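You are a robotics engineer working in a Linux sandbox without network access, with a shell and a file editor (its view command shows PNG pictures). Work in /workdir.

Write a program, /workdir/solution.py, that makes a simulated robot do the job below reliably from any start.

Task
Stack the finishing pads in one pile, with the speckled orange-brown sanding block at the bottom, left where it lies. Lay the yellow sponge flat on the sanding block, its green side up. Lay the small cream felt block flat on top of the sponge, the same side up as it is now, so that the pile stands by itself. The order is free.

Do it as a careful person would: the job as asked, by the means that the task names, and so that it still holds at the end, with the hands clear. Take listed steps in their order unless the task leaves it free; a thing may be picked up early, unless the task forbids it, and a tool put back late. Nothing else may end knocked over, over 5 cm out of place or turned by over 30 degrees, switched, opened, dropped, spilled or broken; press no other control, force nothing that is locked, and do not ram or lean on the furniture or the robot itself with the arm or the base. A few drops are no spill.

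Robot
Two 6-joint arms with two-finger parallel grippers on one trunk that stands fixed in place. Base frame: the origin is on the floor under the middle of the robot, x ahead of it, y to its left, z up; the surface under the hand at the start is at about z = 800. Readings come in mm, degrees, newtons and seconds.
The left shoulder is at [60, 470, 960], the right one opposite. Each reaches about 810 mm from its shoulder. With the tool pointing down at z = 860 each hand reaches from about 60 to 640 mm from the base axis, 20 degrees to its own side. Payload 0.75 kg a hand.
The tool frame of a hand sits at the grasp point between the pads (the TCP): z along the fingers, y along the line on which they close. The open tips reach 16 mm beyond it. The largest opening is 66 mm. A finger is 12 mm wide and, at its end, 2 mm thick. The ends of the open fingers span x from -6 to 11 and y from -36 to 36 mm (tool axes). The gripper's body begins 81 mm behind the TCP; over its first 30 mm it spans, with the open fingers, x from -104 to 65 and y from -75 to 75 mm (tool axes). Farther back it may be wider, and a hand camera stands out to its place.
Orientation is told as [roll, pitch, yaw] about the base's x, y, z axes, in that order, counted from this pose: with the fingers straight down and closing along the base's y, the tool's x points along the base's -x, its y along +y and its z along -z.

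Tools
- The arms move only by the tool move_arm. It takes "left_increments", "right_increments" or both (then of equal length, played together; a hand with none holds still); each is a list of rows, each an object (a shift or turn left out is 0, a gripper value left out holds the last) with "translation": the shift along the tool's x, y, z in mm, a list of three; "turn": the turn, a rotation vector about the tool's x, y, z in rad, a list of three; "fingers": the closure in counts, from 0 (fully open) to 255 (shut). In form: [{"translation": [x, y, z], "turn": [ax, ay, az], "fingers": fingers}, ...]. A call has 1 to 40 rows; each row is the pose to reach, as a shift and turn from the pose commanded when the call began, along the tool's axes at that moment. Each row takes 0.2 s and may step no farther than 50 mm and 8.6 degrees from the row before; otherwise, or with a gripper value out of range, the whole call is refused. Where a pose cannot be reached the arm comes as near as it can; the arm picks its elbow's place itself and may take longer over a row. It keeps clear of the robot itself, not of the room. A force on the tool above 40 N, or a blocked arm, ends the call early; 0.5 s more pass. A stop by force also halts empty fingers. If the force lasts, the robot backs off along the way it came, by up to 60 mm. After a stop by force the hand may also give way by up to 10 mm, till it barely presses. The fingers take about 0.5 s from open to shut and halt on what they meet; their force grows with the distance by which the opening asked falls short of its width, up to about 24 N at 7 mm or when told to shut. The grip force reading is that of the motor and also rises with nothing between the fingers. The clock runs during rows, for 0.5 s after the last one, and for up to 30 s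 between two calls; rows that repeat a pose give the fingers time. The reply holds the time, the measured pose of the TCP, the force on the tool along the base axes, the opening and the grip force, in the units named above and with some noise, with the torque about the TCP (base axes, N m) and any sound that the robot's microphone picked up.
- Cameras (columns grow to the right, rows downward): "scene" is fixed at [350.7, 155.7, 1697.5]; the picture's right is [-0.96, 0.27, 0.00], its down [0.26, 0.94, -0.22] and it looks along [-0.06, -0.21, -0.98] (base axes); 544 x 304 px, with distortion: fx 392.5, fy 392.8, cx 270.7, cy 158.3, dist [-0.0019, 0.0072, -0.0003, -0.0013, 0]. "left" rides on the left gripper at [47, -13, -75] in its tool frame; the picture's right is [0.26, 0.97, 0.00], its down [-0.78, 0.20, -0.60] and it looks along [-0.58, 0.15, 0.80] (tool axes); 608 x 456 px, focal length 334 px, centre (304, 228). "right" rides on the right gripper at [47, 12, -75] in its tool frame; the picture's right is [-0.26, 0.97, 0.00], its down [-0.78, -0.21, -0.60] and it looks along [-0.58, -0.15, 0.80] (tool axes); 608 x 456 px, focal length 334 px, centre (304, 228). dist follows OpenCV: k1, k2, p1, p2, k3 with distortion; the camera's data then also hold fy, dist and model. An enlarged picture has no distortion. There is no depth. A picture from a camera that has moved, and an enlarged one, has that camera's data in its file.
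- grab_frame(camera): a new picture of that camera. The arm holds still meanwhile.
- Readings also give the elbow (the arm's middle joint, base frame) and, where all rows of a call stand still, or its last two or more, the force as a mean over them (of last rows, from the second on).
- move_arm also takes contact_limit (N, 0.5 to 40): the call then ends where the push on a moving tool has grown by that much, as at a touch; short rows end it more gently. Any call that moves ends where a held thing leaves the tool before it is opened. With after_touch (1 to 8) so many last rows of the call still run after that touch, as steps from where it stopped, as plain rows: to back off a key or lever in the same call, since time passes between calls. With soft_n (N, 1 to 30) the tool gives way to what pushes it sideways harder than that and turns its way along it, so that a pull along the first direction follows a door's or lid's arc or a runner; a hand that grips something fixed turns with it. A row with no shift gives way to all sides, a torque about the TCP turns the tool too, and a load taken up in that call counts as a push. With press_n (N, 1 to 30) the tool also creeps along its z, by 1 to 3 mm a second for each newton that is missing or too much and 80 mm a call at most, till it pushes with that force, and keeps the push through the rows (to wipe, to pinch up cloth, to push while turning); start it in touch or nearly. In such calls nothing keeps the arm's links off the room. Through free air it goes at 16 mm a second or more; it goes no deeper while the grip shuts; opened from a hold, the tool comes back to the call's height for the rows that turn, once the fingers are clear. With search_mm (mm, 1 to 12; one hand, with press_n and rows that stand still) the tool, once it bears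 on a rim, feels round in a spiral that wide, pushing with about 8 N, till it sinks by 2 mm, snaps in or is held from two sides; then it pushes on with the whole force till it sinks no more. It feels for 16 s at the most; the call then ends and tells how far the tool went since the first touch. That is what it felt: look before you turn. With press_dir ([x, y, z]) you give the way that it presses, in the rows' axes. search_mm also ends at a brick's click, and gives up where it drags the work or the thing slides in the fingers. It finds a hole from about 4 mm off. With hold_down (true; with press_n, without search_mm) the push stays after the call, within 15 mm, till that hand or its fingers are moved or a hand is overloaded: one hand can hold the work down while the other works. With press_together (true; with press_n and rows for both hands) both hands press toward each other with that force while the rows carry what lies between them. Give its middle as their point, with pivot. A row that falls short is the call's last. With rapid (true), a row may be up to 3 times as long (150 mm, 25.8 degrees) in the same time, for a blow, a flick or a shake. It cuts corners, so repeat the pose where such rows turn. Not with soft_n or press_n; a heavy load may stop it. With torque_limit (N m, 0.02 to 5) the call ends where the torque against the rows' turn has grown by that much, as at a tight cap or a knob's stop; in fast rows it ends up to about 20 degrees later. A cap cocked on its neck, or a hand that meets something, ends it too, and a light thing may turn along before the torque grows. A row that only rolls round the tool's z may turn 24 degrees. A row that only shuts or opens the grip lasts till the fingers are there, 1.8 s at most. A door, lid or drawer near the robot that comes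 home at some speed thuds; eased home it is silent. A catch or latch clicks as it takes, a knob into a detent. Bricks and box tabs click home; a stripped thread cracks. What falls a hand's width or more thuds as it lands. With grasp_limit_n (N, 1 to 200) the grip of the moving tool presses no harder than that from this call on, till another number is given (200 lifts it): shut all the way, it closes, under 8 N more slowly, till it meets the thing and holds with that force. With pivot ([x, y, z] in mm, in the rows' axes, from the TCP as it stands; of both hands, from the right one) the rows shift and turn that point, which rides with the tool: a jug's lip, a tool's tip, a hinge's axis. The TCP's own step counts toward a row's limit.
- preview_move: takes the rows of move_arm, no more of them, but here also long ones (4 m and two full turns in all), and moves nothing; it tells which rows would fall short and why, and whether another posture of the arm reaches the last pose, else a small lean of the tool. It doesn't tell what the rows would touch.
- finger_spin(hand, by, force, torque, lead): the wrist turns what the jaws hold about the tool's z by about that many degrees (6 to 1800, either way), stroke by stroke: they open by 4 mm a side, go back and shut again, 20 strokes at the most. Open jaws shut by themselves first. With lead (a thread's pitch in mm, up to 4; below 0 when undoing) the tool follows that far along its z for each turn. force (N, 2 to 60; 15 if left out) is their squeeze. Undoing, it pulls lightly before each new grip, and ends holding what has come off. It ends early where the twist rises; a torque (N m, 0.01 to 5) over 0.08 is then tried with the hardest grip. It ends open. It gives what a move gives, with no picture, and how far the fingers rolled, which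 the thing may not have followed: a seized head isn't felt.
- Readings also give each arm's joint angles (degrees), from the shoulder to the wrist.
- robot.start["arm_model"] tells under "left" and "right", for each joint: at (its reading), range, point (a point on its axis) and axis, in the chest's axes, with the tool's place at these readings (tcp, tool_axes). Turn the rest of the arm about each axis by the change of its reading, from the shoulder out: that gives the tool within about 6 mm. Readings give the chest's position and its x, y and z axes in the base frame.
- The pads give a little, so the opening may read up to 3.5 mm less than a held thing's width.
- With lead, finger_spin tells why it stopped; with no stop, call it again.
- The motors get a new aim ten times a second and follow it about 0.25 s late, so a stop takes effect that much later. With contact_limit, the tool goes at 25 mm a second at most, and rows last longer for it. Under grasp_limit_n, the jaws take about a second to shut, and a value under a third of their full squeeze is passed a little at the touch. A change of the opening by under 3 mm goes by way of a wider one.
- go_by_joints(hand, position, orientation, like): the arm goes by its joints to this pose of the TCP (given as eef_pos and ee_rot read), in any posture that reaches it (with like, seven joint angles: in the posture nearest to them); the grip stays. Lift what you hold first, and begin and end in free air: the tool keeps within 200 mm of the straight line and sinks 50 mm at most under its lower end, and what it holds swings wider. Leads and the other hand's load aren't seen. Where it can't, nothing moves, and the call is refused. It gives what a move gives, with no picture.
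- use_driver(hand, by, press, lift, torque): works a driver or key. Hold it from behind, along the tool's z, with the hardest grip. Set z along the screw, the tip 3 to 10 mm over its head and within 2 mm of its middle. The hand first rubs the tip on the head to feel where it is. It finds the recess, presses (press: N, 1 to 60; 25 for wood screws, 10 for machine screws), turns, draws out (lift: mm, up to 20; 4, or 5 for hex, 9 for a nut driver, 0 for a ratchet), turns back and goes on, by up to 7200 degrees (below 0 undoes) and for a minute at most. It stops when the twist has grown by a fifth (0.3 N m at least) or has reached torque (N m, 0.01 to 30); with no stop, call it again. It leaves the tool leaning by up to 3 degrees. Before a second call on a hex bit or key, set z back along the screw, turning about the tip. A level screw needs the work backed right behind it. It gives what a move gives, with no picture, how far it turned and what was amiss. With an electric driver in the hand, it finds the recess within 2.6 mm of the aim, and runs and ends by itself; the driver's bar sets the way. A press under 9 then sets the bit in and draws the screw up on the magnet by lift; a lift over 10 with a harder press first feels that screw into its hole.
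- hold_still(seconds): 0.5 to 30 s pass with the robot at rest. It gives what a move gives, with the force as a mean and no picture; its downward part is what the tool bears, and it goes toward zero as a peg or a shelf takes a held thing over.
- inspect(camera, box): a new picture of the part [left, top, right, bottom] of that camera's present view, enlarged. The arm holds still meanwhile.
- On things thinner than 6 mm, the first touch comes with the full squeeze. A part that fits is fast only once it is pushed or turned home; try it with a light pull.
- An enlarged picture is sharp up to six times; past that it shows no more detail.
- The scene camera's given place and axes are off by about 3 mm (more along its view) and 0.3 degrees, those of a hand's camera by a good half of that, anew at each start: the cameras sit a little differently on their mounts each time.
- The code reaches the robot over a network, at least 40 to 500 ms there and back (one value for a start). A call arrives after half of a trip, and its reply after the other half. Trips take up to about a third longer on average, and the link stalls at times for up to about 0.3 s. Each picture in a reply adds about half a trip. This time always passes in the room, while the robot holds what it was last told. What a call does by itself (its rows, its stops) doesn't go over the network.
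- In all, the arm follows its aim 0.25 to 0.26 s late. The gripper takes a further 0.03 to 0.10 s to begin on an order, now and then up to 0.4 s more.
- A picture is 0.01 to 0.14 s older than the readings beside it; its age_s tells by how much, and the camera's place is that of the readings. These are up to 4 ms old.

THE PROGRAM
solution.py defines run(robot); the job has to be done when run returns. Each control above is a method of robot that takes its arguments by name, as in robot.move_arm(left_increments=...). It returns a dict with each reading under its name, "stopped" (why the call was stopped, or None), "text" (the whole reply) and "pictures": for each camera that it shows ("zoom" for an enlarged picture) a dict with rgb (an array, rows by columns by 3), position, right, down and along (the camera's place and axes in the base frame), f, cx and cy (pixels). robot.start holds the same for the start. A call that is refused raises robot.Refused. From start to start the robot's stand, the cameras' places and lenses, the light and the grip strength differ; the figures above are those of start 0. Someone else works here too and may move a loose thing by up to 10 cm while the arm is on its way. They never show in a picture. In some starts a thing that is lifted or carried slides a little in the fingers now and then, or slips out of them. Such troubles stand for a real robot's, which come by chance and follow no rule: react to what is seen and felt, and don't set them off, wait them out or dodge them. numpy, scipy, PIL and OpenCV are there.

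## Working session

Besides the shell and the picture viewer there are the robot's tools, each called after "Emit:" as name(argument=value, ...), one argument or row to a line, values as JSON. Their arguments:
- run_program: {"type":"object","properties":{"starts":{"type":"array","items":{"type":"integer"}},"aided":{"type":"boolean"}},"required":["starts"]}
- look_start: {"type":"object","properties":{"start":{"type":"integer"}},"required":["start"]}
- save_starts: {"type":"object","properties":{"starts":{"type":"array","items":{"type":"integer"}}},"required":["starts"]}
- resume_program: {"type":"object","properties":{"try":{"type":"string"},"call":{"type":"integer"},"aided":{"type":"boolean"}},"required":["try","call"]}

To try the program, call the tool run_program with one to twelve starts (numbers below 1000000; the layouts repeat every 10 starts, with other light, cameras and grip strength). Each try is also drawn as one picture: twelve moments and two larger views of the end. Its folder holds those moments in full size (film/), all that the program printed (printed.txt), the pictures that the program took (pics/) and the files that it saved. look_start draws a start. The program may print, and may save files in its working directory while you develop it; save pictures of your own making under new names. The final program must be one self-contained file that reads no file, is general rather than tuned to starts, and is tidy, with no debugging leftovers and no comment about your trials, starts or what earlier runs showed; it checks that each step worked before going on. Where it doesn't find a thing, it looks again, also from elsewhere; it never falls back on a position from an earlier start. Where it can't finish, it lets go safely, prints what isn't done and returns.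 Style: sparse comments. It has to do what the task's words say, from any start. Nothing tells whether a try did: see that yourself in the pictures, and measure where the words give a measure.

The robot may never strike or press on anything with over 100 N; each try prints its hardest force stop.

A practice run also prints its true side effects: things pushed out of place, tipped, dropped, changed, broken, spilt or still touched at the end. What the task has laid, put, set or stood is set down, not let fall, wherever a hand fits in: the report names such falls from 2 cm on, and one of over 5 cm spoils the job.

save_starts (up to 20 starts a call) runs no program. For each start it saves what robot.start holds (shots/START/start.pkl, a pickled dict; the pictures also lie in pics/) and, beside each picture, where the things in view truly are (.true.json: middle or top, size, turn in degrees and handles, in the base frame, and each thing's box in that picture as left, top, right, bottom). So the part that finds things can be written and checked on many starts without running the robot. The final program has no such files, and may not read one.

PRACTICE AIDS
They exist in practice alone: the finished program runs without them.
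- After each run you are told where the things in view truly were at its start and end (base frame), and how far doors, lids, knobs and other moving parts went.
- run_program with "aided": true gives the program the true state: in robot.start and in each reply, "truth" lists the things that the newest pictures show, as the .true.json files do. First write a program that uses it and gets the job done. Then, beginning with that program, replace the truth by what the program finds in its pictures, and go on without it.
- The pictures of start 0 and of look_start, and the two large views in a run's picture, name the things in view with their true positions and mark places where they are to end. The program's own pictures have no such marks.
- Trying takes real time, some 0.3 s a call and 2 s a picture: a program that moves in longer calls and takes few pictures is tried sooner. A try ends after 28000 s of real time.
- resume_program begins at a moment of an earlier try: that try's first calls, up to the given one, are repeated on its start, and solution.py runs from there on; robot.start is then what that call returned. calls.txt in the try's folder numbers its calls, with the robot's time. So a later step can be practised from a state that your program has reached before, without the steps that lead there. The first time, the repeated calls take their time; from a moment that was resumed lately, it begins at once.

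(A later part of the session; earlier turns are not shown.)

Emit:
run_program(
  starts=[700130,711241,722352,733463,744574,755685,766796,777807,788918,799029],
  aided=false,
)

```text
start 700130: the program ran to its end; ended at 94 s after 60 calls; force stops 0; side effects: none; picture: runs/043_start700130/film.png
truly, at the start (base frame, mm): sponge middle [435.0, -180.0, 816.0]; sanding block middle [435.0, 0.0, 815.0], turned -90.0 degrees; hard felt polishing block middle [435.0, 180.0, 811.0], turned -90.0 degrees; pine scrap middle [590.0, -280.0, 809.0], turned -20.0 degrees; battery pack middle [525.0, -406.0, 826.0], turned -90.0 degrees; right long clamp screw handle middle [656.0, -77.0, 852.0], turned to -0.0 degrees (shut -3024.0, open 1080.0); right long clamp clutch tab middle [700.0, -127.0, 853.0], turned to -0.0 degrees (shut 0.0, open 9.0); right long clamp sliding jaw middle [715.0, -142.0, 853.0], slid to 871.4 (shut 68.0, open 1000.0); cordless driver middle [618.0, -410.0, 826.0], turned -90.0 degrees; driver trigger middle [624.0, -422.0, 826.0], slid to -0.0 (shut 0.0, open 8.0); left long clamp screw handle middle [651.0, 232.0, 852.0], turned to 0.0 degrees (shut -3888.0, open 216.0); right long clamp swivel pad middle [762.0, -85.0, 852.0], slid to -0.0 (shut -21.0, open 8.0); left long clamp clutch tab middle [689.0, 267.0, 853.0], turned to -0.0 degrees (shut 0.0, open 9.0); near cross clamp sliding jaw middle [779.0, -178.0, 837.0], slid to 458.2 (shut 68.0, open 1000.0); near cross clamp clutch tab middle [795.0, -193.0, 837.0], turned to -0.0 degrees (shut 0.0, open 9.0); left long clamp sliding jaw middle [704.0, 284.0, 853.0], slid to 876.5 (shut 68.0, open 1000.0)
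truly, at the end (base frame, mm): sponge middle [436.0, 0.0, 846.0]; sanding block middle [435.0, 0.0, 815.0], turned -90.0 degrees; hard felt polishing block middle [438.0, 1.0, 873.0], turned -91.0 degrees; battery pack middle [525.0, -406.0, 826.0], turned -90.0 degrees; pine scrap middle [590.0, -280.0, 809.0], turned -20.0 degrees; driver trigger middle [624.0, -422.0, 826.0], slid to -0.0 (shut 0.0, open 8.0); cordless driver middle [618.0, -410.0, 826.0], turned -90.0 degrees; left long clamp screw handle middle [651.0, 232.0, 852.0], turned to 0.0 degrees (shut -3888.0, open 216.0); left long clamp clutch tab middle [689.0, 267.0, 853.0], turned to -0.0 degrees (shut 0.0, open 9.0); pine block with screws middle [555.0, -650.0, 819.0], turned -90.0 degrees; driver chuck middle [665.0, -491.0, 826.0], turned to 0.0 degrees (shut 0.0, open 360.0)
truly, parts that move: right long clamp screw handle turns from -3024 (shut) to 1080 (open) degrees: -0 at the start, -0 to -0 on the way, -0 at the end; right long clamp clutch tab turns from 0 (shut) to 9 (open) degrees: -0 at the start, -0 to -0 on the way, -0 at the end; right long clamp sliding jaw slides from 68 (shut) to 1000 (open) mm: 871.4 at the start, 871.4 to 871.4 on the way, 871.4 at the end; driver trigger slides from 0 (shut) to 8 (open) mm: -0 at the start, -0 to -0 on the way, -0 at the end; left long clamp screw handle turns from -3888 (shut) to 216 (open) degrees: 0 at the start, 0 to 0 on the way, 0 at the end; right long clamp swivel pad slides from -21 (shut) to 8 (open) mm: -0 at the start, -0 to -0 on the way, -0 at the end; left long clamp clutch tab turns from 0 (shut) to 9 (open) degrees: -0 at the start, -0 to -0 on the way, -0 at the end; near cross clamp sliding jaw slides from 68 (shut)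 to 1000 (open) mm: 458.2 at the start, 458.2 to 458.2 on the way, 458.2 at the end
The pile stands.

start 711241: the program ran to its end; ended at 97 s after 60 calls; force stops 0; side effects: none; picture: runs/043_start711241/film.png
truly, at the start (base frame, mm): sponge middle [485.0, -230.0, 816.0]; sanding block middle [485.0, -50.0, 815.0], turned -90.0 degrees; hard felt polishing block middle [485.0, 130.0, 811.0], turned -90.0 degrees; pine scrap middle [640.0, -330.0, 809.0], turned -20.0 degrees; battery pack middle [575.0, -456.0, 826.0], turned -90.0 degrees; right long clamp screw handle middle [706.0, -127.0, 852.0], turned to -0.0 degrees (shut -3024.0, open 1080.0); left long clamp screw handle middle [701.0, 182.0, 852.0], turned to 0.0 degrees (shut -3888.0, open 216.0); right long clamp clutch tab middle [750.0, -177.0, 853.0], turned to -0.0 degrees (shut 0.0, open 9.0)
truly, at the end (base frame, mm): sponge middle [487.0, -53.0, 846.0]; sanding block middle [485.0, -50.0, 815.0], turned -90.0 degrees; hard felt polishing block middle [487.0, -50.0, 873.0], turned -82.0 degrees; battery pack middle [575.0, -456.0, 826.0], turned -90.0 degrees; pine scrap middle [640.0, -330.0, 809.0], turned -20.0 degrees
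truly, parts that move: right long clamp screw handle turns from -3024 (shut) to 1080 (open) degrees: -0 at the start, -0 to -0 on the way, -0 at the end; left long clamp screw handle turns from -3888 (shut) to 216 (open) degrees: 0 at the start, 0 to 0 on the way, 0 at the end; right long clamp clutch tab turns from 0 (shut) to 9 (open) degrees: -0 at the start, -0 to -0 on the way, -0 at the end; driver trigger slides from 0 (shut) to 8 (open) mm: -0 at the start, -0 to -0 on the way, -0 at the end; right long clamp sliding jaw slides from 68 (shut) to 1000 (open) mm: 871.4 at the start, 871.4 to 871.4 on the way, 871.4 at the end; right long clamp swivel pad slides from -21 (shut) to 8 (open) mm: -0 at the start, -0 to -0 on the way, -0 at the end; left long clamp clutch tab turns from 0 (shut) to 9 (open) degrees: -0 at the start, -0 to -0 on the way, -0 at the end; left long clamp sliding jaw slides from 68 (shut) to 1000 (open) mm: 876.5 at the start, 876.5 to 876.5 on the way, 876.5 at the end
The pile stands.

start 722352: the program ran to its end; ended at 100 s after 60 calls; force stops 0; side effects: none; picture: runs/043_start722352/film.png
truly, at the start (base frame, mm): sponge middle [435.0, -230.0, 816.0]; sanding block middle [435.0, -50.0, 815.0], turned -90.0 degrees; hard felt polishing block middle [435.0, 130.0, 811.0], turned -90.0 degrees; pine scrap middle [590.0, -330.0, 809.0], turned -20.0 degrees; left long clamp screw handle middle [651.0, 182.0, 852.0], turned to 0.0 degrees (shut -3888.0, open 216.0); battery pack middle [525.0, -456.0, 826.0], turned -90.0 degrees; right long clamp screw handle middle [656.0, -127.0, 852.0], turned to -0.0 degrees (shut -3024.0, open 1080.0); left long clamp clutch tab middle [689.0, 217.0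, 853.0], turned to -0.0 degrees (shut 0.0, open 9.0); right long clamp clutch tab middle [700.0, -177.0, 853.0], turned to -0.0 degrees (shut 0.0, open 9.0); right long clamp sliding jaw middle [715.0, -192.0, 853.0], slid to 871.4 (shut 68.0, open 1000.0); left long clamp sliding jaw middle [704.0, 234.0, 853.0], slid to 876.5 (shut 68.0, open 1000.0); cordless driver middle [618.0, -460.0, 826.0], turned -90.0 degrees; driver trigger middle [624.0, -472.0, 826.0], slid to -0.0 (shut 0.0, open 8.0)
truly, at the end (base frame, mm): sponge middle [436.0, -50.0, 846.0]; sanding block middle [435.0, -50.0, 815.0], turned -90.0 degrees; hard felt polishing block middle [436.0, -49.0, 873.0], turned -91.0 degrees; battery pack middle [525.0, -456.0, 826.0], turned -90.0 degrees; pine scrap middle [590.0, -330.0, 809.0], turned -20.0 degrees; cordless driver middle [618.0, -460.0, 826.0], turned -90.0 degrees
truly, parts that move: left long clamp screw handle turns from -3888 (shut) to 216 (open) degrees: 0 at the start, 0 to 0 on the way, 0 at the end; right long clamp screw handle turns from -3024 (shut) to 1080 (open) degrees: -0 at the start, -0 to -0 on the way, -0 at the end; left long clamp clutch tab turns from 0 (shut) to 9 (open) degrees: -0 at the start, -0 to -0 on the way, -0 at the end; right long clamp clutch tab turns from 0 (shut) to 9 (open) degrees: -0 at the start, -0 to -0 on the way, -0 at the end; right long clamp sliding jaw slides from 68 (shut) to 1000 (open) mm: 871.4 at the start, 871.4 to 871.4 on the way, 871.4 at the end; left long clamp sliding jaw slides from 68 (shut) to 1000 (open) mm: 876.5 at the start, 876.5 to 876.5 on the way, 876.5 at the end; driver trigger slides from 0 (shut) to 8 (open) mm: -0 at the start, -0 to -0 on the way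, -0 at the end; right long clamp swivel pad slides from -21 (shut) to 8 (open) mm: -0 at the start, -0 to -0 on the way, -0 at the end
The pile stands.

start 733463: the program ran to its end; ended at 93 s after 60 calls; force stops 0; side effects: none; picture: runs/043_start733463/film.png
truly, at the start (base frame, mm): sponge middle [435.0, -180.0, 816.0]; sanding block middle [435.0, 0.0, 815.0], turned -90.0 degrees; hard felt polishing block middle [435.0, 180.0, 811.0], turned -90.0 degrees; left long clamp screw handle middle [651.0, 232.0, 852.0], turned to 0.0 degrees (shut -3888.0, open 216.0); right long clamp screw handle middle [656.0, -77.0, 852.0], turned to -0.0 degrees (shut -3024.0, open 1080.0); left long clamp clutch tab middle [689.0, 267.0, 853.0], turned to -0.0 degrees (shut 0.0, open 9.0); left long clamp sliding jaw middle [704.0, 284.0, 853.0], slid to 876.5 (shut 68.0, open 1000.0); right long clamp clutch tab middle [700.0, -127.0, 853.0], turned to -0.0 degrees (shut 0.0, open 9.0)
truly, at the end (base frame, mm): sponge middle [436.0, 1.0, 846.0]; sanding block middle [435.0, 0.0, 815.0], turned -90.0 degrees; hard felt polishing block middle [435.0, 4.0, 873.0], turned -92.0 degrees; battery pack middle [525.0, -406.0, 826.0], turned -90.0 degrees; pine scrap middle [590.0, -280.0, 809.0], turned -20.0 degrees; driver trigger middle [624.0, -422.0, 826.0], slid to -0.0 (shut 0.0, open 8.0); cordless driver middle [618.0, -410.0, 826.0], turned -90.0 degrees; pine block with screws middle [555.0, -650.0, 819.0], turned -90.0 degrees; driver chuck middle [665.0, -491.0, 826.0], turned to 0.0 degrees (shut 0.0, open 360.0)
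truly, parts that move: left long clamp screw handle turns from -3888 (shut) to 216 (open) degrees: 0 at the start, 0 to 0 on the way, 0 at the end; right long clamp screw handle turns from -3024 (shut) to 1080 (open) degrees: -0 at the start, -0 to -0 on the way, -0 at the end; left long clamp clutch tab turns from 0 (shut) to 9 (open) degrees: -0 at the start, -0 to -0 on the way, -0 at the end; left long clamp sliding jaw slides from 68 (shut) to 1000 (open) mm: 876.5 at the start, 876.5 to 876.5 on the way, 876.5 at the end; right long clamp clutch tab turns from 0 (shut) to 9 (open) degrees: -0 at the start, -0 to -0 on the way, -0 at the end; driver trigger slides from 0 (shut) to 8 (open) mm: -0 at the start, -0 to -0 on the way, -0 at the end; driver chuck turns from 0 (shut) to 360 (open) degrees: 0 at the start, 0 to 0 on the way, 0 at the end; right long clamp sliding jaw slides from 68 (shut) to 1000 (open) mm: 871.4 at the start, 871.4 to 871.4 on the way, 871.4 at the end
The pile stands.

start 744574: the program ran to its end; ended at 96 s after 60 calls; force stops 0; side effects: none; picture: runs/043_start744574/film.png
truly, at the start (base frame, mm): sponge middle [485.0, -230.0, 816.0]; sanding block middle [485.0, -50.0, 815.0], turned -90.0 degrees; hard felt polishing block middle [485.0, 130.0, 811.0], turned -90.0 degrees; left long clamp screw handle middle [701.0, 182.0, 852.0], turned to 0.0 degrees (shut -3888.0, open 216.0); battery pack middle [575.0, -456.0, 826.0], turned -90.0 degrees; pine scrap middle [640.0, -330.0, 809.0], turned -20.0 degrees; left long clamp clutch tab middle [739.0, 217.0, 853.0], turned to -0.0 degrees (shut 0.0, open 9.0)
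truly, at the end (base frame, mm): sponge middle [486.0, -50.0, 846.0]; sanding block middle [485.0, -50.0, 815.0], turned -90.0 degrees; hard felt polishing block middle [488.0, -50.0, 873.0], turned -83.0 degrees; battery pack middle [575.0, -456.0, 826.0], turned -90.0 degrees; pine scrap middle [640.0, -330.0, 809.0], turned -20.0 degrees; driver trigger middle [674.0, -472.0, 826.0], slid to -0.0 (shut 0.0, open 8.0); cordless driver middle [668.0, -460.0, 826.0], turned -90.0 degrees
truly, parts that move: left long clamp screw handle turns from -3888 (shut) to 216 (open) degrees: 0 at the start, 0 to 0 on the way, 0 at the end; left long clamp clutch tab turns from 0 (shut) to 9 (open) degrees: -0 at the start, -0 to -0 on the way, -0 at the end; driver trigger slides from 0 (shut) to 8 (open) mm: -0 at the start, -0 to -0 on the way, -0 at the end; right long clamp screw handle turns from -3024 (shut) to 1080 (open) degrees: -0 at the start, -0 to -0 on the way, -0 at the end; right long clamp clutch tab turns from 0 (shut) to 9 (open) degrees: -0 at the start, -0 to -0 on the way, -0 at the end; right long clamp sliding jaw slides from 68 (shut) to 1000 (open) mm: 871.4 at the start, 871.4 to 871.4 on the way, 871.4 at the end; right long clamp swivel pad slides from -21 (shut) to 8 (open) mm: -0 at the start, -0 to -0 on the way, -0 at the end; left long clamp sliding jaw slides from 68 (shut) to 1000 (open) mm: 876.5 at the start, 876.5 to 876.5 on the way, 876.5 at the end
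The pile stands.

start 755685: the program ran to its end; ended at 132 s after 72 calls; force stops 0; side effects: none; picture: runs/043_start755685/film.png
truly, at the start (base frame, mm): sponge middle [435.0, -230.0, 816.0]; sanding block middle [435.0, -50.0, 815.0], turned -90.0 degrees; hard felt polishing block middle [435.0, 130.0, 811.0], turned -90.0 degrees; battery pack middle [525.0, -456.0, 826.0], turned -90.0 degrees; pine scrap middle [590.0, -330.0, 809.0], turned -20.0 degrees; cordless driver middle [618.0, -460.0, 826.0], turned -90.0 degrees; driver trigger middle [625.0, -472.0, 826.0], slid to -0.0 (shut 0.0, open 8.0); right long clamp sliding jaw middle [715.0, -191.0, 853.0], slid to 871.4 (shut 68.0, open 1000.0); left long clamp screw handle middle [651.0, 182.0, 852.0], turned to 0.0 degrees (shut -3888.0, open 216.0); driver chuck middle [665.0, -540.0, 826.0], turned to 0.0 degrees (shut 0.0, open 360.0); left long clamp clutch tab middle [689.0, 217.0, 853.0], turned to -0.0 degrees (shut 0.0, open 9.0); near cross clamp sliding jaw middle [779.0, -228.0, 837.0], slid to 458.2 (shut 68.0, open 1000.0); near cross clamp clutch tab middle [795.0, -243.0, 837.0], turned to -0.0 degrees (shut 0.0, open 9.0); left long clamp sliding jaw middle [704.0, 234.0, 853.0], slid to 876.5 (shut 68.0, open 1000.0)
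truly, at the end (base frame, mm): sponge middle [435.0, -50.0, 846.0]; sanding block middle [435.0, -50.0, 815.0], turned -90.0 degrees; hard felt polishing block middle [436.0, -50.0, 873.0], turned -91.0 degrees; battery pack middle [525.0, -456.0, 826.0], turned -90.0 degrees; pine scrap middle [590.0, -330.0, 809.0], turned -20.0 degrees; cordless driver middle [618.0, -460.0, 826.0], turned -90.0 degrees; left long clamp screw handle middle [651.0, 182.0, 852.0], turned to 0.0 degrees (shut -3888.0, open 216.0)
truly, parts that move: driver trigger slides from 0 (shut) to 8 (open) mm: -0 at the start, -0 to -0 on the way, -0 at the end; right long clamp sliding jaw slides from 68 (shut) to 1000 (open) mm: 871.4 at the start, 871.4 to 871.4 on the way, 871.4 at the end; left long clamp screw handle turns from -3888 (shut) to 216 (open) degrees: 0 at the start, 0 to 0 on the way, 0 at the end; driver chuck turns from 0 (shut) to 360 (open) degrees: 0 at the start, 0 to 0 on the way, 0 at the end; left long clamp clutch tab turns from 0 (shut) to 9 (open) degrees: -0 at the start, -0 to -0 on the way, -0 at the end; near cross clamp sliding jaw slides from 68 (shut) to 1000 (open) mm: 458.2 at the start, 458.2 to 458.2 on the way, 458.2 at the end; near cross clamp clutch tab turns from 0 (shut) to 9 (open) degrees: -0 at the start, -0 to -0 on the way, -0 at the end; left long clamp sliding jaw slides from 68 (shut) to 1000 (open) mm: 876.5 at the start, 876.5 to 876.5 on the way, 876.5 at the end
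The pile stands.

start 766796: the program ran to its end; ended at 121 s after 63 calls; force stops 0; side effects: none; picture: runs/043_start766796/film.png
truly, at the start (base frame, mm): sponge middle [435.0, -180.0, 816.0]; sanding block middle [435.0, 0.0, 815.0], turned -90.0 degrees; hard felt polishing block middle [435.0, 180.0, 811.0], turned -90.0 degrees; left long clamp screw handle middle [651.0, 232.0, 852.0], turned to 0.0 degrees (shut -3888.0, open 216.0); pine scrap middle [590.0, -280.0, 809.0], turned -20.0 degrees; battery pack middle [525.0, -406.0, 826.0], turned -90.0 degrees; right long clamp screw handle middle [656.0, -77.0, 852.0], turned to -0.0 degrees (shut -3024.0, open 1080.0); left long clamp clutch tab middle [689.0, 267.0, 853.0], turned to -0.0 degrees (shut 0.0, open 9.0); left long clamp sliding jaw middle [704.0, 284.0, 853.0], slid to 876.5 (shut 68.0, open 1000.0); right long clamp clutch tab middle [700.0, -127.0, 853.0], turned to -0.0 degrees (shut 0.0, open 9.0)
truly, at the end (base frame, mm): sponge middle [437.0, 0.0, 846.0]; sanding block middle [435.0, 0.0, 815.0], turned -90.0 degrees; hard felt polishing block middle [438.0, 0.0, 873.0], turned -91.0 degrees; battery pack middle [525.0, -406.0, 826.0], turned -90.0 degrees; pine scrap middle [590.0, -280.0, 809.0], turned -20.0 degrees; brass screw middle [555.0, -590.0, 850.0], turned to 0.0 degrees (shut -1800.0, open 2520.0); driver trigger middle [624.0, -422.0, 826.0], slid to -0.0 (shut 0.0, open 8.0); cordless driver middle [618.0, -410.0, 826.0], turned -90.0 degrees; pine block with screws middle [555.0, -650.0, 819.0], turned -90.0 degrees; driver chuck middle [665.0, -491.0, 826.0], turned to 0.0 degrees (shut 0.0, open 360.0)
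truly, parts that move: left long clamp screw handle turns from -3888 (shut) to 216 (open) degrees: 0 at the start, 0 to 0 on the way, 0 at the end; right long clamp screw handle turns from -3024 (shut) to 1080 (open) degrees: -0 at the start, -0 to -0 on the way, -0 at the end; left long clamp clutch tab turns from 0 (shut) to 9 (open) degrees: -0 at the start, -0 to -0 on the way, -0 at the end; left long clamp sliding jaw slides from 68 (shut) to 1000 (open) mm: 876.5 at the start, 876.5 to 876.5 on the way, 876.5 at the end; right long clamp clutch tab turns from 0 (shut) to 9 (open) degrees: -0 at the start, -0 to -0 on the way, -0 at the end; driver trigger slides from 0 (shut) to 8 (open) mm: -0 at the start, -0 to -0 on the way, -0 at the end; brass screw turns from -1800 (shut) to 2520 (open) degrees: 0 at the start, 0 to 0 on the way, 0 at the end; driver chuck turns from 0 (shut) to 360 (open) degrees: 0 at the start, 0 to 0 on the way, 0 at the end
The pile stands.

start 777807: the program ran to its end; ended at 102 s after 60 calls; force stops 0; side effects: none; picture: runs/043_start777807/film.png
truly, at the start (base frame, mm): sponge middle [485.0, -230.0, 816.0]; sanding block middle [485.0, -50.0, 815.0], turned -90.0 degrees; hard felt polishing block middle [485.0, 130.0, 811.0], turned -90.0 degrees; battery pack middle [575.0, -456.0, 826.0], turned -90.0 degrees; pine scrap middle [640.0, -330.0, 809.0], turned -20.0 degrees; left long clamp screw handle middle [701.0, 182.0, 852.0], turned to 0.0 degrees (shut -3888.0, open 216.0); right long clamp screw handle middle [706.0, -127.0, 852.0], turned to -0.0 degrees (shut -3024.0, open 1080.0); cordless driver middle [668.0, -460.0, 826.0], turned -90.0 degrees; driver trigger middle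 [675.0, -472.0, 826.0], slid to -0.0 (shut 0.0, open 8.0); left long clamp clutch tab middle [739.0, 217.0, 853.0], turned to -0.0 degrees (shut 0.0, open 9.0); right long clamp clutch tab middle [750.0, -177.0, 853.0], turned to -0.0 degrees (shut 0.0, open 9.0)
truly, at the end (base frame, mm): sponge middle [485.0, -49.0, 846.0]; sanding block middle [485.0, -50.0, 815.0], turned -90.0 degrees; hard felt polishing block middle [484.0, -50.0, 873.0], turned -83.0 degrees; battery pack middle [575.0, -456.0, 826.0], turned -90.0 degrees; pine scrap middle [640.0, -330.0, 809.0], turned -20.0 degrees
truly, parts that move: left long clamp screw handle turns from -3888 (shut) to 216 (open) degrees: 0 at the start, 0 to 0 on the way, 0 at the end; right long clamp screw handle turns from -3024 (shut) to 1080 (open) degrees: -0 at the start, -0 to -0 on the way, -0 at the end; driver trigger slides from 0 (shut) to 8 (open) mm: -0 at the start, -0 to -0 on the way, -0 at the end; left long clamp clutch tab turns from 0 (shut) to 9 (open) degrees: -0 at the start, -0 to -0 on the way, -0 at the end; right long clamp clutch tab turns from 0 (shut) to 9 (open) degrees: -0 at the start, -0 to -0 on the way, -0 at the end; right long clamp sliding jaw slides from 68 (shut) to 1000 (open) mm: 871.4 at the start, 871.4 to 871.4 on the way, 871.4 at the end; right long clamp swivel pad slides from -21 (shut) to 8 (open) mm: -0 at the start, -0 to -0 on the way, -0 at the end; left long clamp sliding jaw slides from 68 (shut) to 1000 (open) mm: 876.5 at the start, 876.5 to 876.5 on the way, 876.5 at the end
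The pile stands.

start 788918: the program ran to its end; ended at 114 s after 60 calls; force stops 0; side effects: none; picture: runs/043_start788918/film.png
truly, at the start (base frame, mm): sponge middle [435.0, -230.0, 816.0]; sanding block middle [435.0, -50.0, 815.0], turned -90.0 degrees; hard felt polishing block middle [435.0, 130.0, 811.0], turned -90.0 degrees; battery pack middle [525.0, -456.0, 826.0], turned -90.0 degrees; pine scrap middle [590.0, -330.0, 809.0], turned -20.0 degrees; left long clamp screw handle middle [651.0, 182.0, 852.0], turned to 0.0 degrees (shut -3888.0, open 216.0); right long clamp screw handle middle [656.0, -127.0, 852.0], turned to -0.0 degrees (shut -3024.0, open 1080.0); cordless driver middle [618.0, -460.0, 826.0], turned -90.0 degrees; driver trigger middle [625.0, -472.0, 826.0], slid to -0.0 (shut 0.0, open 8.0); right long clamp clutch tab middle [700.0, -177.0, 853.0], turned to -0.0 degrees (shut 0.0, open 9.0); left long clamp clutch tab middle [689.0, 217.0, 853.0], turned to -0.0 degrees (shut 0.0, open 9.0); right long clamp sliding jaw middle [715.0, -191.0, 853.0], slid to 871.4 (shut 68.0, open 1000.0); left long clamp sliding jaw middle [704.0, 234.0, 853.0], slid to 876.5 (shut 68.0, open 1000.0)
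truly, at the end (base frame, mm): sponge middle [438.0, -48.0, 846.0]; sanding block middle [435.0, -50.0, 815.0], turned -90.0 degrees; hard felt polishing block middle [437.0, -50.0, 873.0], turned -91.0 degrees; battery pack middle [525.0, -456.0, 826.0], turned -90.0 degrees; pine scrap middle [590.0, -330.0, 809.0], turned -20.0 degrees; driver trigger middle [625.0, -472.0, 826.0], slid to -0.0 (shut 0.0, open 8.0); cordless driver middle [618.0, -460.0, 826.0], turned -90.0 degrees
truly, parts that move: left long clamp screw handle turns from -3888 (shut) to 216 (open) degrees: 0 at the start, 0 to 0 on the way, 0 at the end; right long clamp screw handle turns from -3024 (shut) to 1080 (open) degrees: -0 at the start, -0 to -0 on the way, -0 at the end; driver trigger slides from 0 (shut) to 8 (open) mm: -0 at the start, -0 to -0 on the way, -0 at the end; right long clamp clutch tab turns from 0 (shut) to 9 (open) degrees: -0 at the start, -0 to -0 on the way, -0 at the end; left long clamp clutch tab turns from 0 (shut) to 9 (open) degrees: -0 at the start, -0 to -0 on the way, -0 at the end; right long clamp sliding jaw slides from 68 (shut) to 1000 (open) mm: 871.4 at the start, 871.4 to 871.4 on the way, 871.4 at the end; left long clamp sliding jaw slides from 68 (shut) to 1000 (open) mm: 876.5 at the start, 876.5 to 876.5 on the way, 876.5 at the end; right long clamp swivel pad slides from -21 (shut) to 8 (open) mm: -0 at the start, -0 to -0 on the way, -0 at the end
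The pile stands.

start 799029: the program ran to its end; ended at 93 s after 60 calls; force stops 0; side effects: none; picture: runs/043_start799029/film.png
truly, at the start (base frame, mm): sponge middle [435.0, -180.0, 816.0]; sanding block middle [435.0, 0.0, 815.0], turned -90.0 degrees; hard felt polishing block middle [435.0, 180.0, 811.0], turned -90.0 degrees; right long clamp screw handle middle [656.0, -77.0, 852.0], turned to -0.0 degrees (shut -3024.0, open 1080.0); left long clamp screw handle middle [651.0, 232.0, 852.0], turned to 0.0 degrees (shut -3888.0, open 216.0); pine scrap middle [590.0, -280.0, 809.0], turned -20.0 degrees; battery pack middle [525.0, -406.0, 826.0], turned -90.0 degrees; left long clamp clutch tab middle [689.0, 267.0, 853.0], turned to -0.0 degrees (shut 0.0, open 9.0); right long clamp clutch tab middle [700.0, -127.0, 853.0], turned to -0.0 degrees (shut 0.0, open 9.0); left long clamp sliding jaw middle [704.0, 284.0, 853.0], slid to 876.5 (shut 68.0, open 1000.0); right long clamp sliding jaw middle [715.0, -142.0, 853.0], slid to 871.4 (shut 68.0, open 1000.0)
truly, at the end (base frame, mm): sponge middle [439.0, 0.0, 846.0]; sanding block middle [435.0, 0.0, 815.0], turned -90.0 degrees; hard felt polishing block middle [438.0, 0.0, 873.0], turned -91.0 degrees; battery pack middle [525.0, -406.0, 826.0], turned -90.0 degrees; pine scrap middle [590.0, -280.0, 809.0], turned -20.0 degrees; driver trigger middle [624.0, -422.0, 826.0], slid to -0.0 (shut 0.0, open 8.0); cordless driver middle [618.0, -410.0, 826.0], turned -90.0 degrees; pine block with screws middle [555.0, -650.0, 819.0], turned -90.0 degrees; driver chuck middle [665.0, -491.0, 826.0], turned to 0.0 degrees (shut 0.0, open 360.0)
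truly, parts that move: right long clamp screw handle turns from -3024 (shut) to 1080 (open) degrees: -0 at the start, -0 to -0 on the way, -0 at the end; left long clamp screw handle turns from -3888 (shut) to 216 (open) degrees: 0 at the start, 0 to 0 on the way, 0 at the end; left long clamp clutch tab turns from 0 (shut) to 9 (open) degrees: -0 at the start, -0 to -0 on the way, -0 at the end; right long clamp clutch tab turns from 0 (shut) to 9 (open) degrees: -0 at the start, -0 to -0 on the way, -0 at the end; left long clamp sliding jaw slides from 68 (shut) to 1000 (open) mm: 876.5 at the start, 876.5 to 876.5 on the way, 876.5 at the end; right long clamp sliding jaw slides from 68 (shut) to 1000 (open) mm: 871.4 at the start, 871.4 to 871.4 on the way, 871.4 at the end; driver trigger slides from 0 (shut) to 8 (open) mm: -0 at the start, -0 to -0 on the way, -0 at the end; driver chuck turns from 0 (shut) to 360 (open) degrees: 0 at the start, 0 to 0 on the way, 0 at the end
The pile stands.
```

View /workdir/runs/043_start755685/film.png

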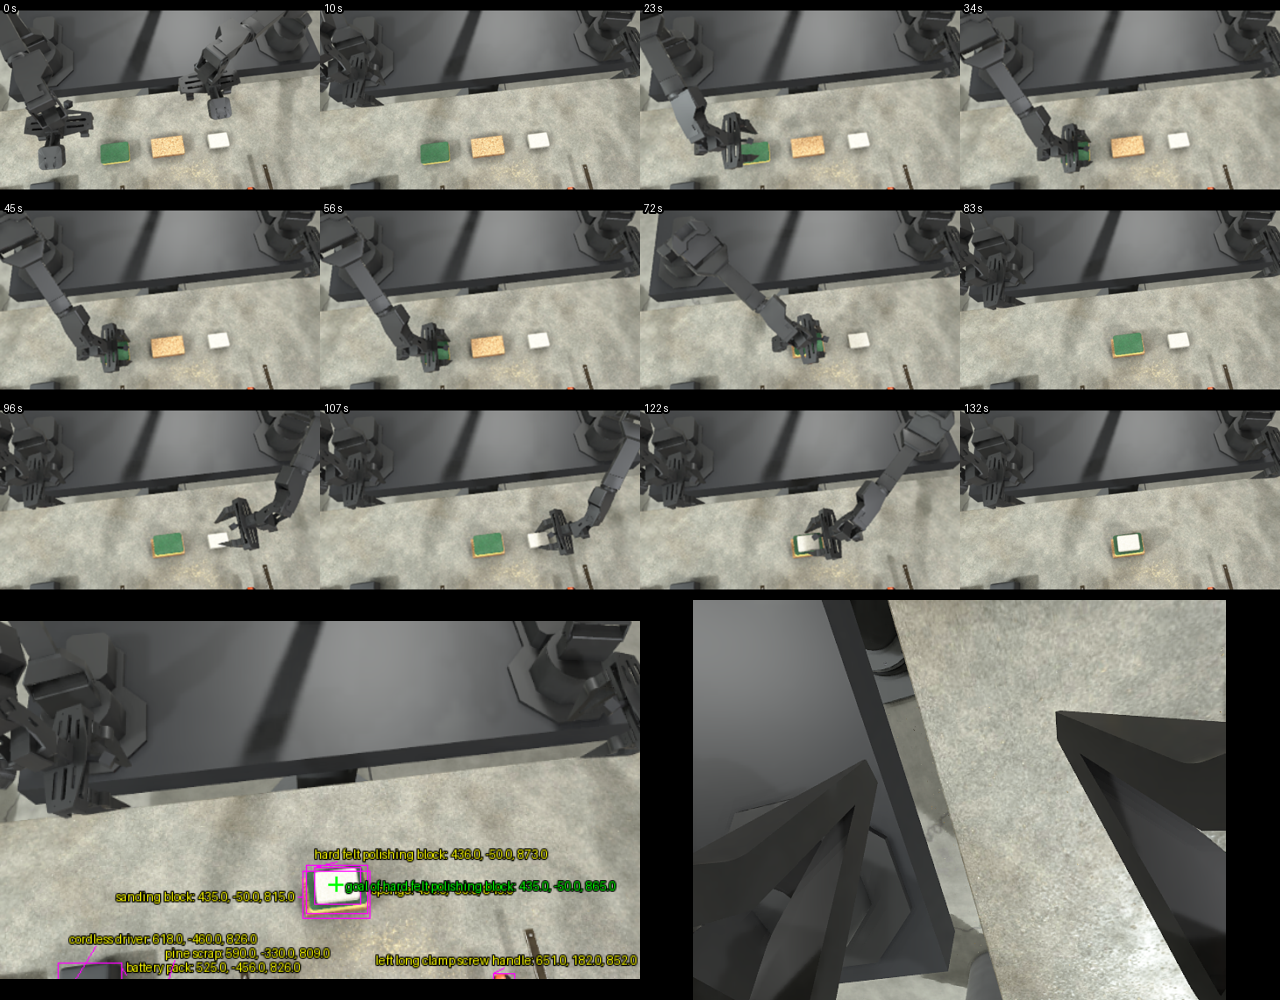

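```bash
cd /workdir && cat runs/043_start755685/printed.txt; cut -c1-170 runs/043_start755685/calls.txt | head -50; echo; cut -c1-170 runs/043_start766796/calls.txt | head -32; ls runs/043_start755685 runs/043_start755685/film
```

```text
The pile stands.
1 5.0 s move_arm
2 10.0 s move_arm
3 10.3 s grab_frame
4 17.7 s move_arm
5 18.1 s grab_frame
6 19.8 s move_arm
7 20.2 s grab_frame
8 22.9 s move_arm
9 23.3 s grab_frame
10 25.1 s move_arm
11 25.4 s grab_frame
12 28.4 s move_arm
13 28.7 s grab_frame
14 30.9 s move_arm
15 31.2 s grab_frame
16 33.5 s move_arm
17 35.5 s move_arm
18 37.4 s move_arm
19 39.0 s move_arm
20 40.9 s move_arm
21 42.9 s move_arm
22 44.5 s move_arm
23 46.8 s move_arm
24 48.7 s move_arm
25 50.3 s move_arm
26 52.6 s move_arm
27 54.5 s move_arm
28 56.0 s move_arm
29 57.6 s move_arm
30 59.0 s move_arm
31 60.8 s move_arm
32 61.0 s grab_frame
33 65.1 s move_arm
34 65.4 s grab_frame
35 67.7 s move_arm
36 68.0 s grab_frame
37 70.0 s move_arm
38 71.6 s move_arm
39 73.8 s move_arm
40 76.0 s move_arm
41 78.4 s move_arm
42 78.7 s grab_frame
43 82.3 s move_arm
44 82.6 s grab_frame
45 90.6 s move_arm
46 90.8 s grab_frame
47 92.6 s move_arm
48 93.0 s grab_frame
49 95.8 s move_arm
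50 96.1 s grab_frame

1 5.0 s move_arm
2 10.0 s move_arm
3 10.4 s grab_frame
4 18.2 s move_arm
5 18.6 s grab_frame
6 20.4 s move_arm
7 20.8 s grab_frame
8 23.7 s move_arm
9 24.0 s grab_frame
10 26.1 s move_arm
11 26.4 s grab_frame
12 29.5 s move_arm
13 29.9 s grab_frame
14 32.3 s move_arm
15 32.8 s grab_frame
16 35.5 s move_arm
17 37.6 s move_arm
18 39.6 s move_arm
19 42.0 s move_arm
20 43.7 s move_arm
21 45.1 s move_arm
22 47.0 s move_arm
23 47.3 s grab_frame
24 51.4 s move_arm
25 51.7 s grab_frame
26 54.3 s move_arm
27 54.6 s grab_frame
28 56.7 s move_arm
29 58.7 s move_arm
30 61.1 s move_arm
31 63.3 s move_arm
32 65.8 s move_arm
runs/043_start755685:
calls.txt
film
film.png
pics
printed.txt
solution.py

runs/043_start755685/film:
00_0s.png
01_10s.png
02_23s.png
03_34s.png
04_45s.png
05_56s.png
06_72s.png
07_83s.png
08_96s.png
09_107s.png
10_122s.png
11_132s.png
```

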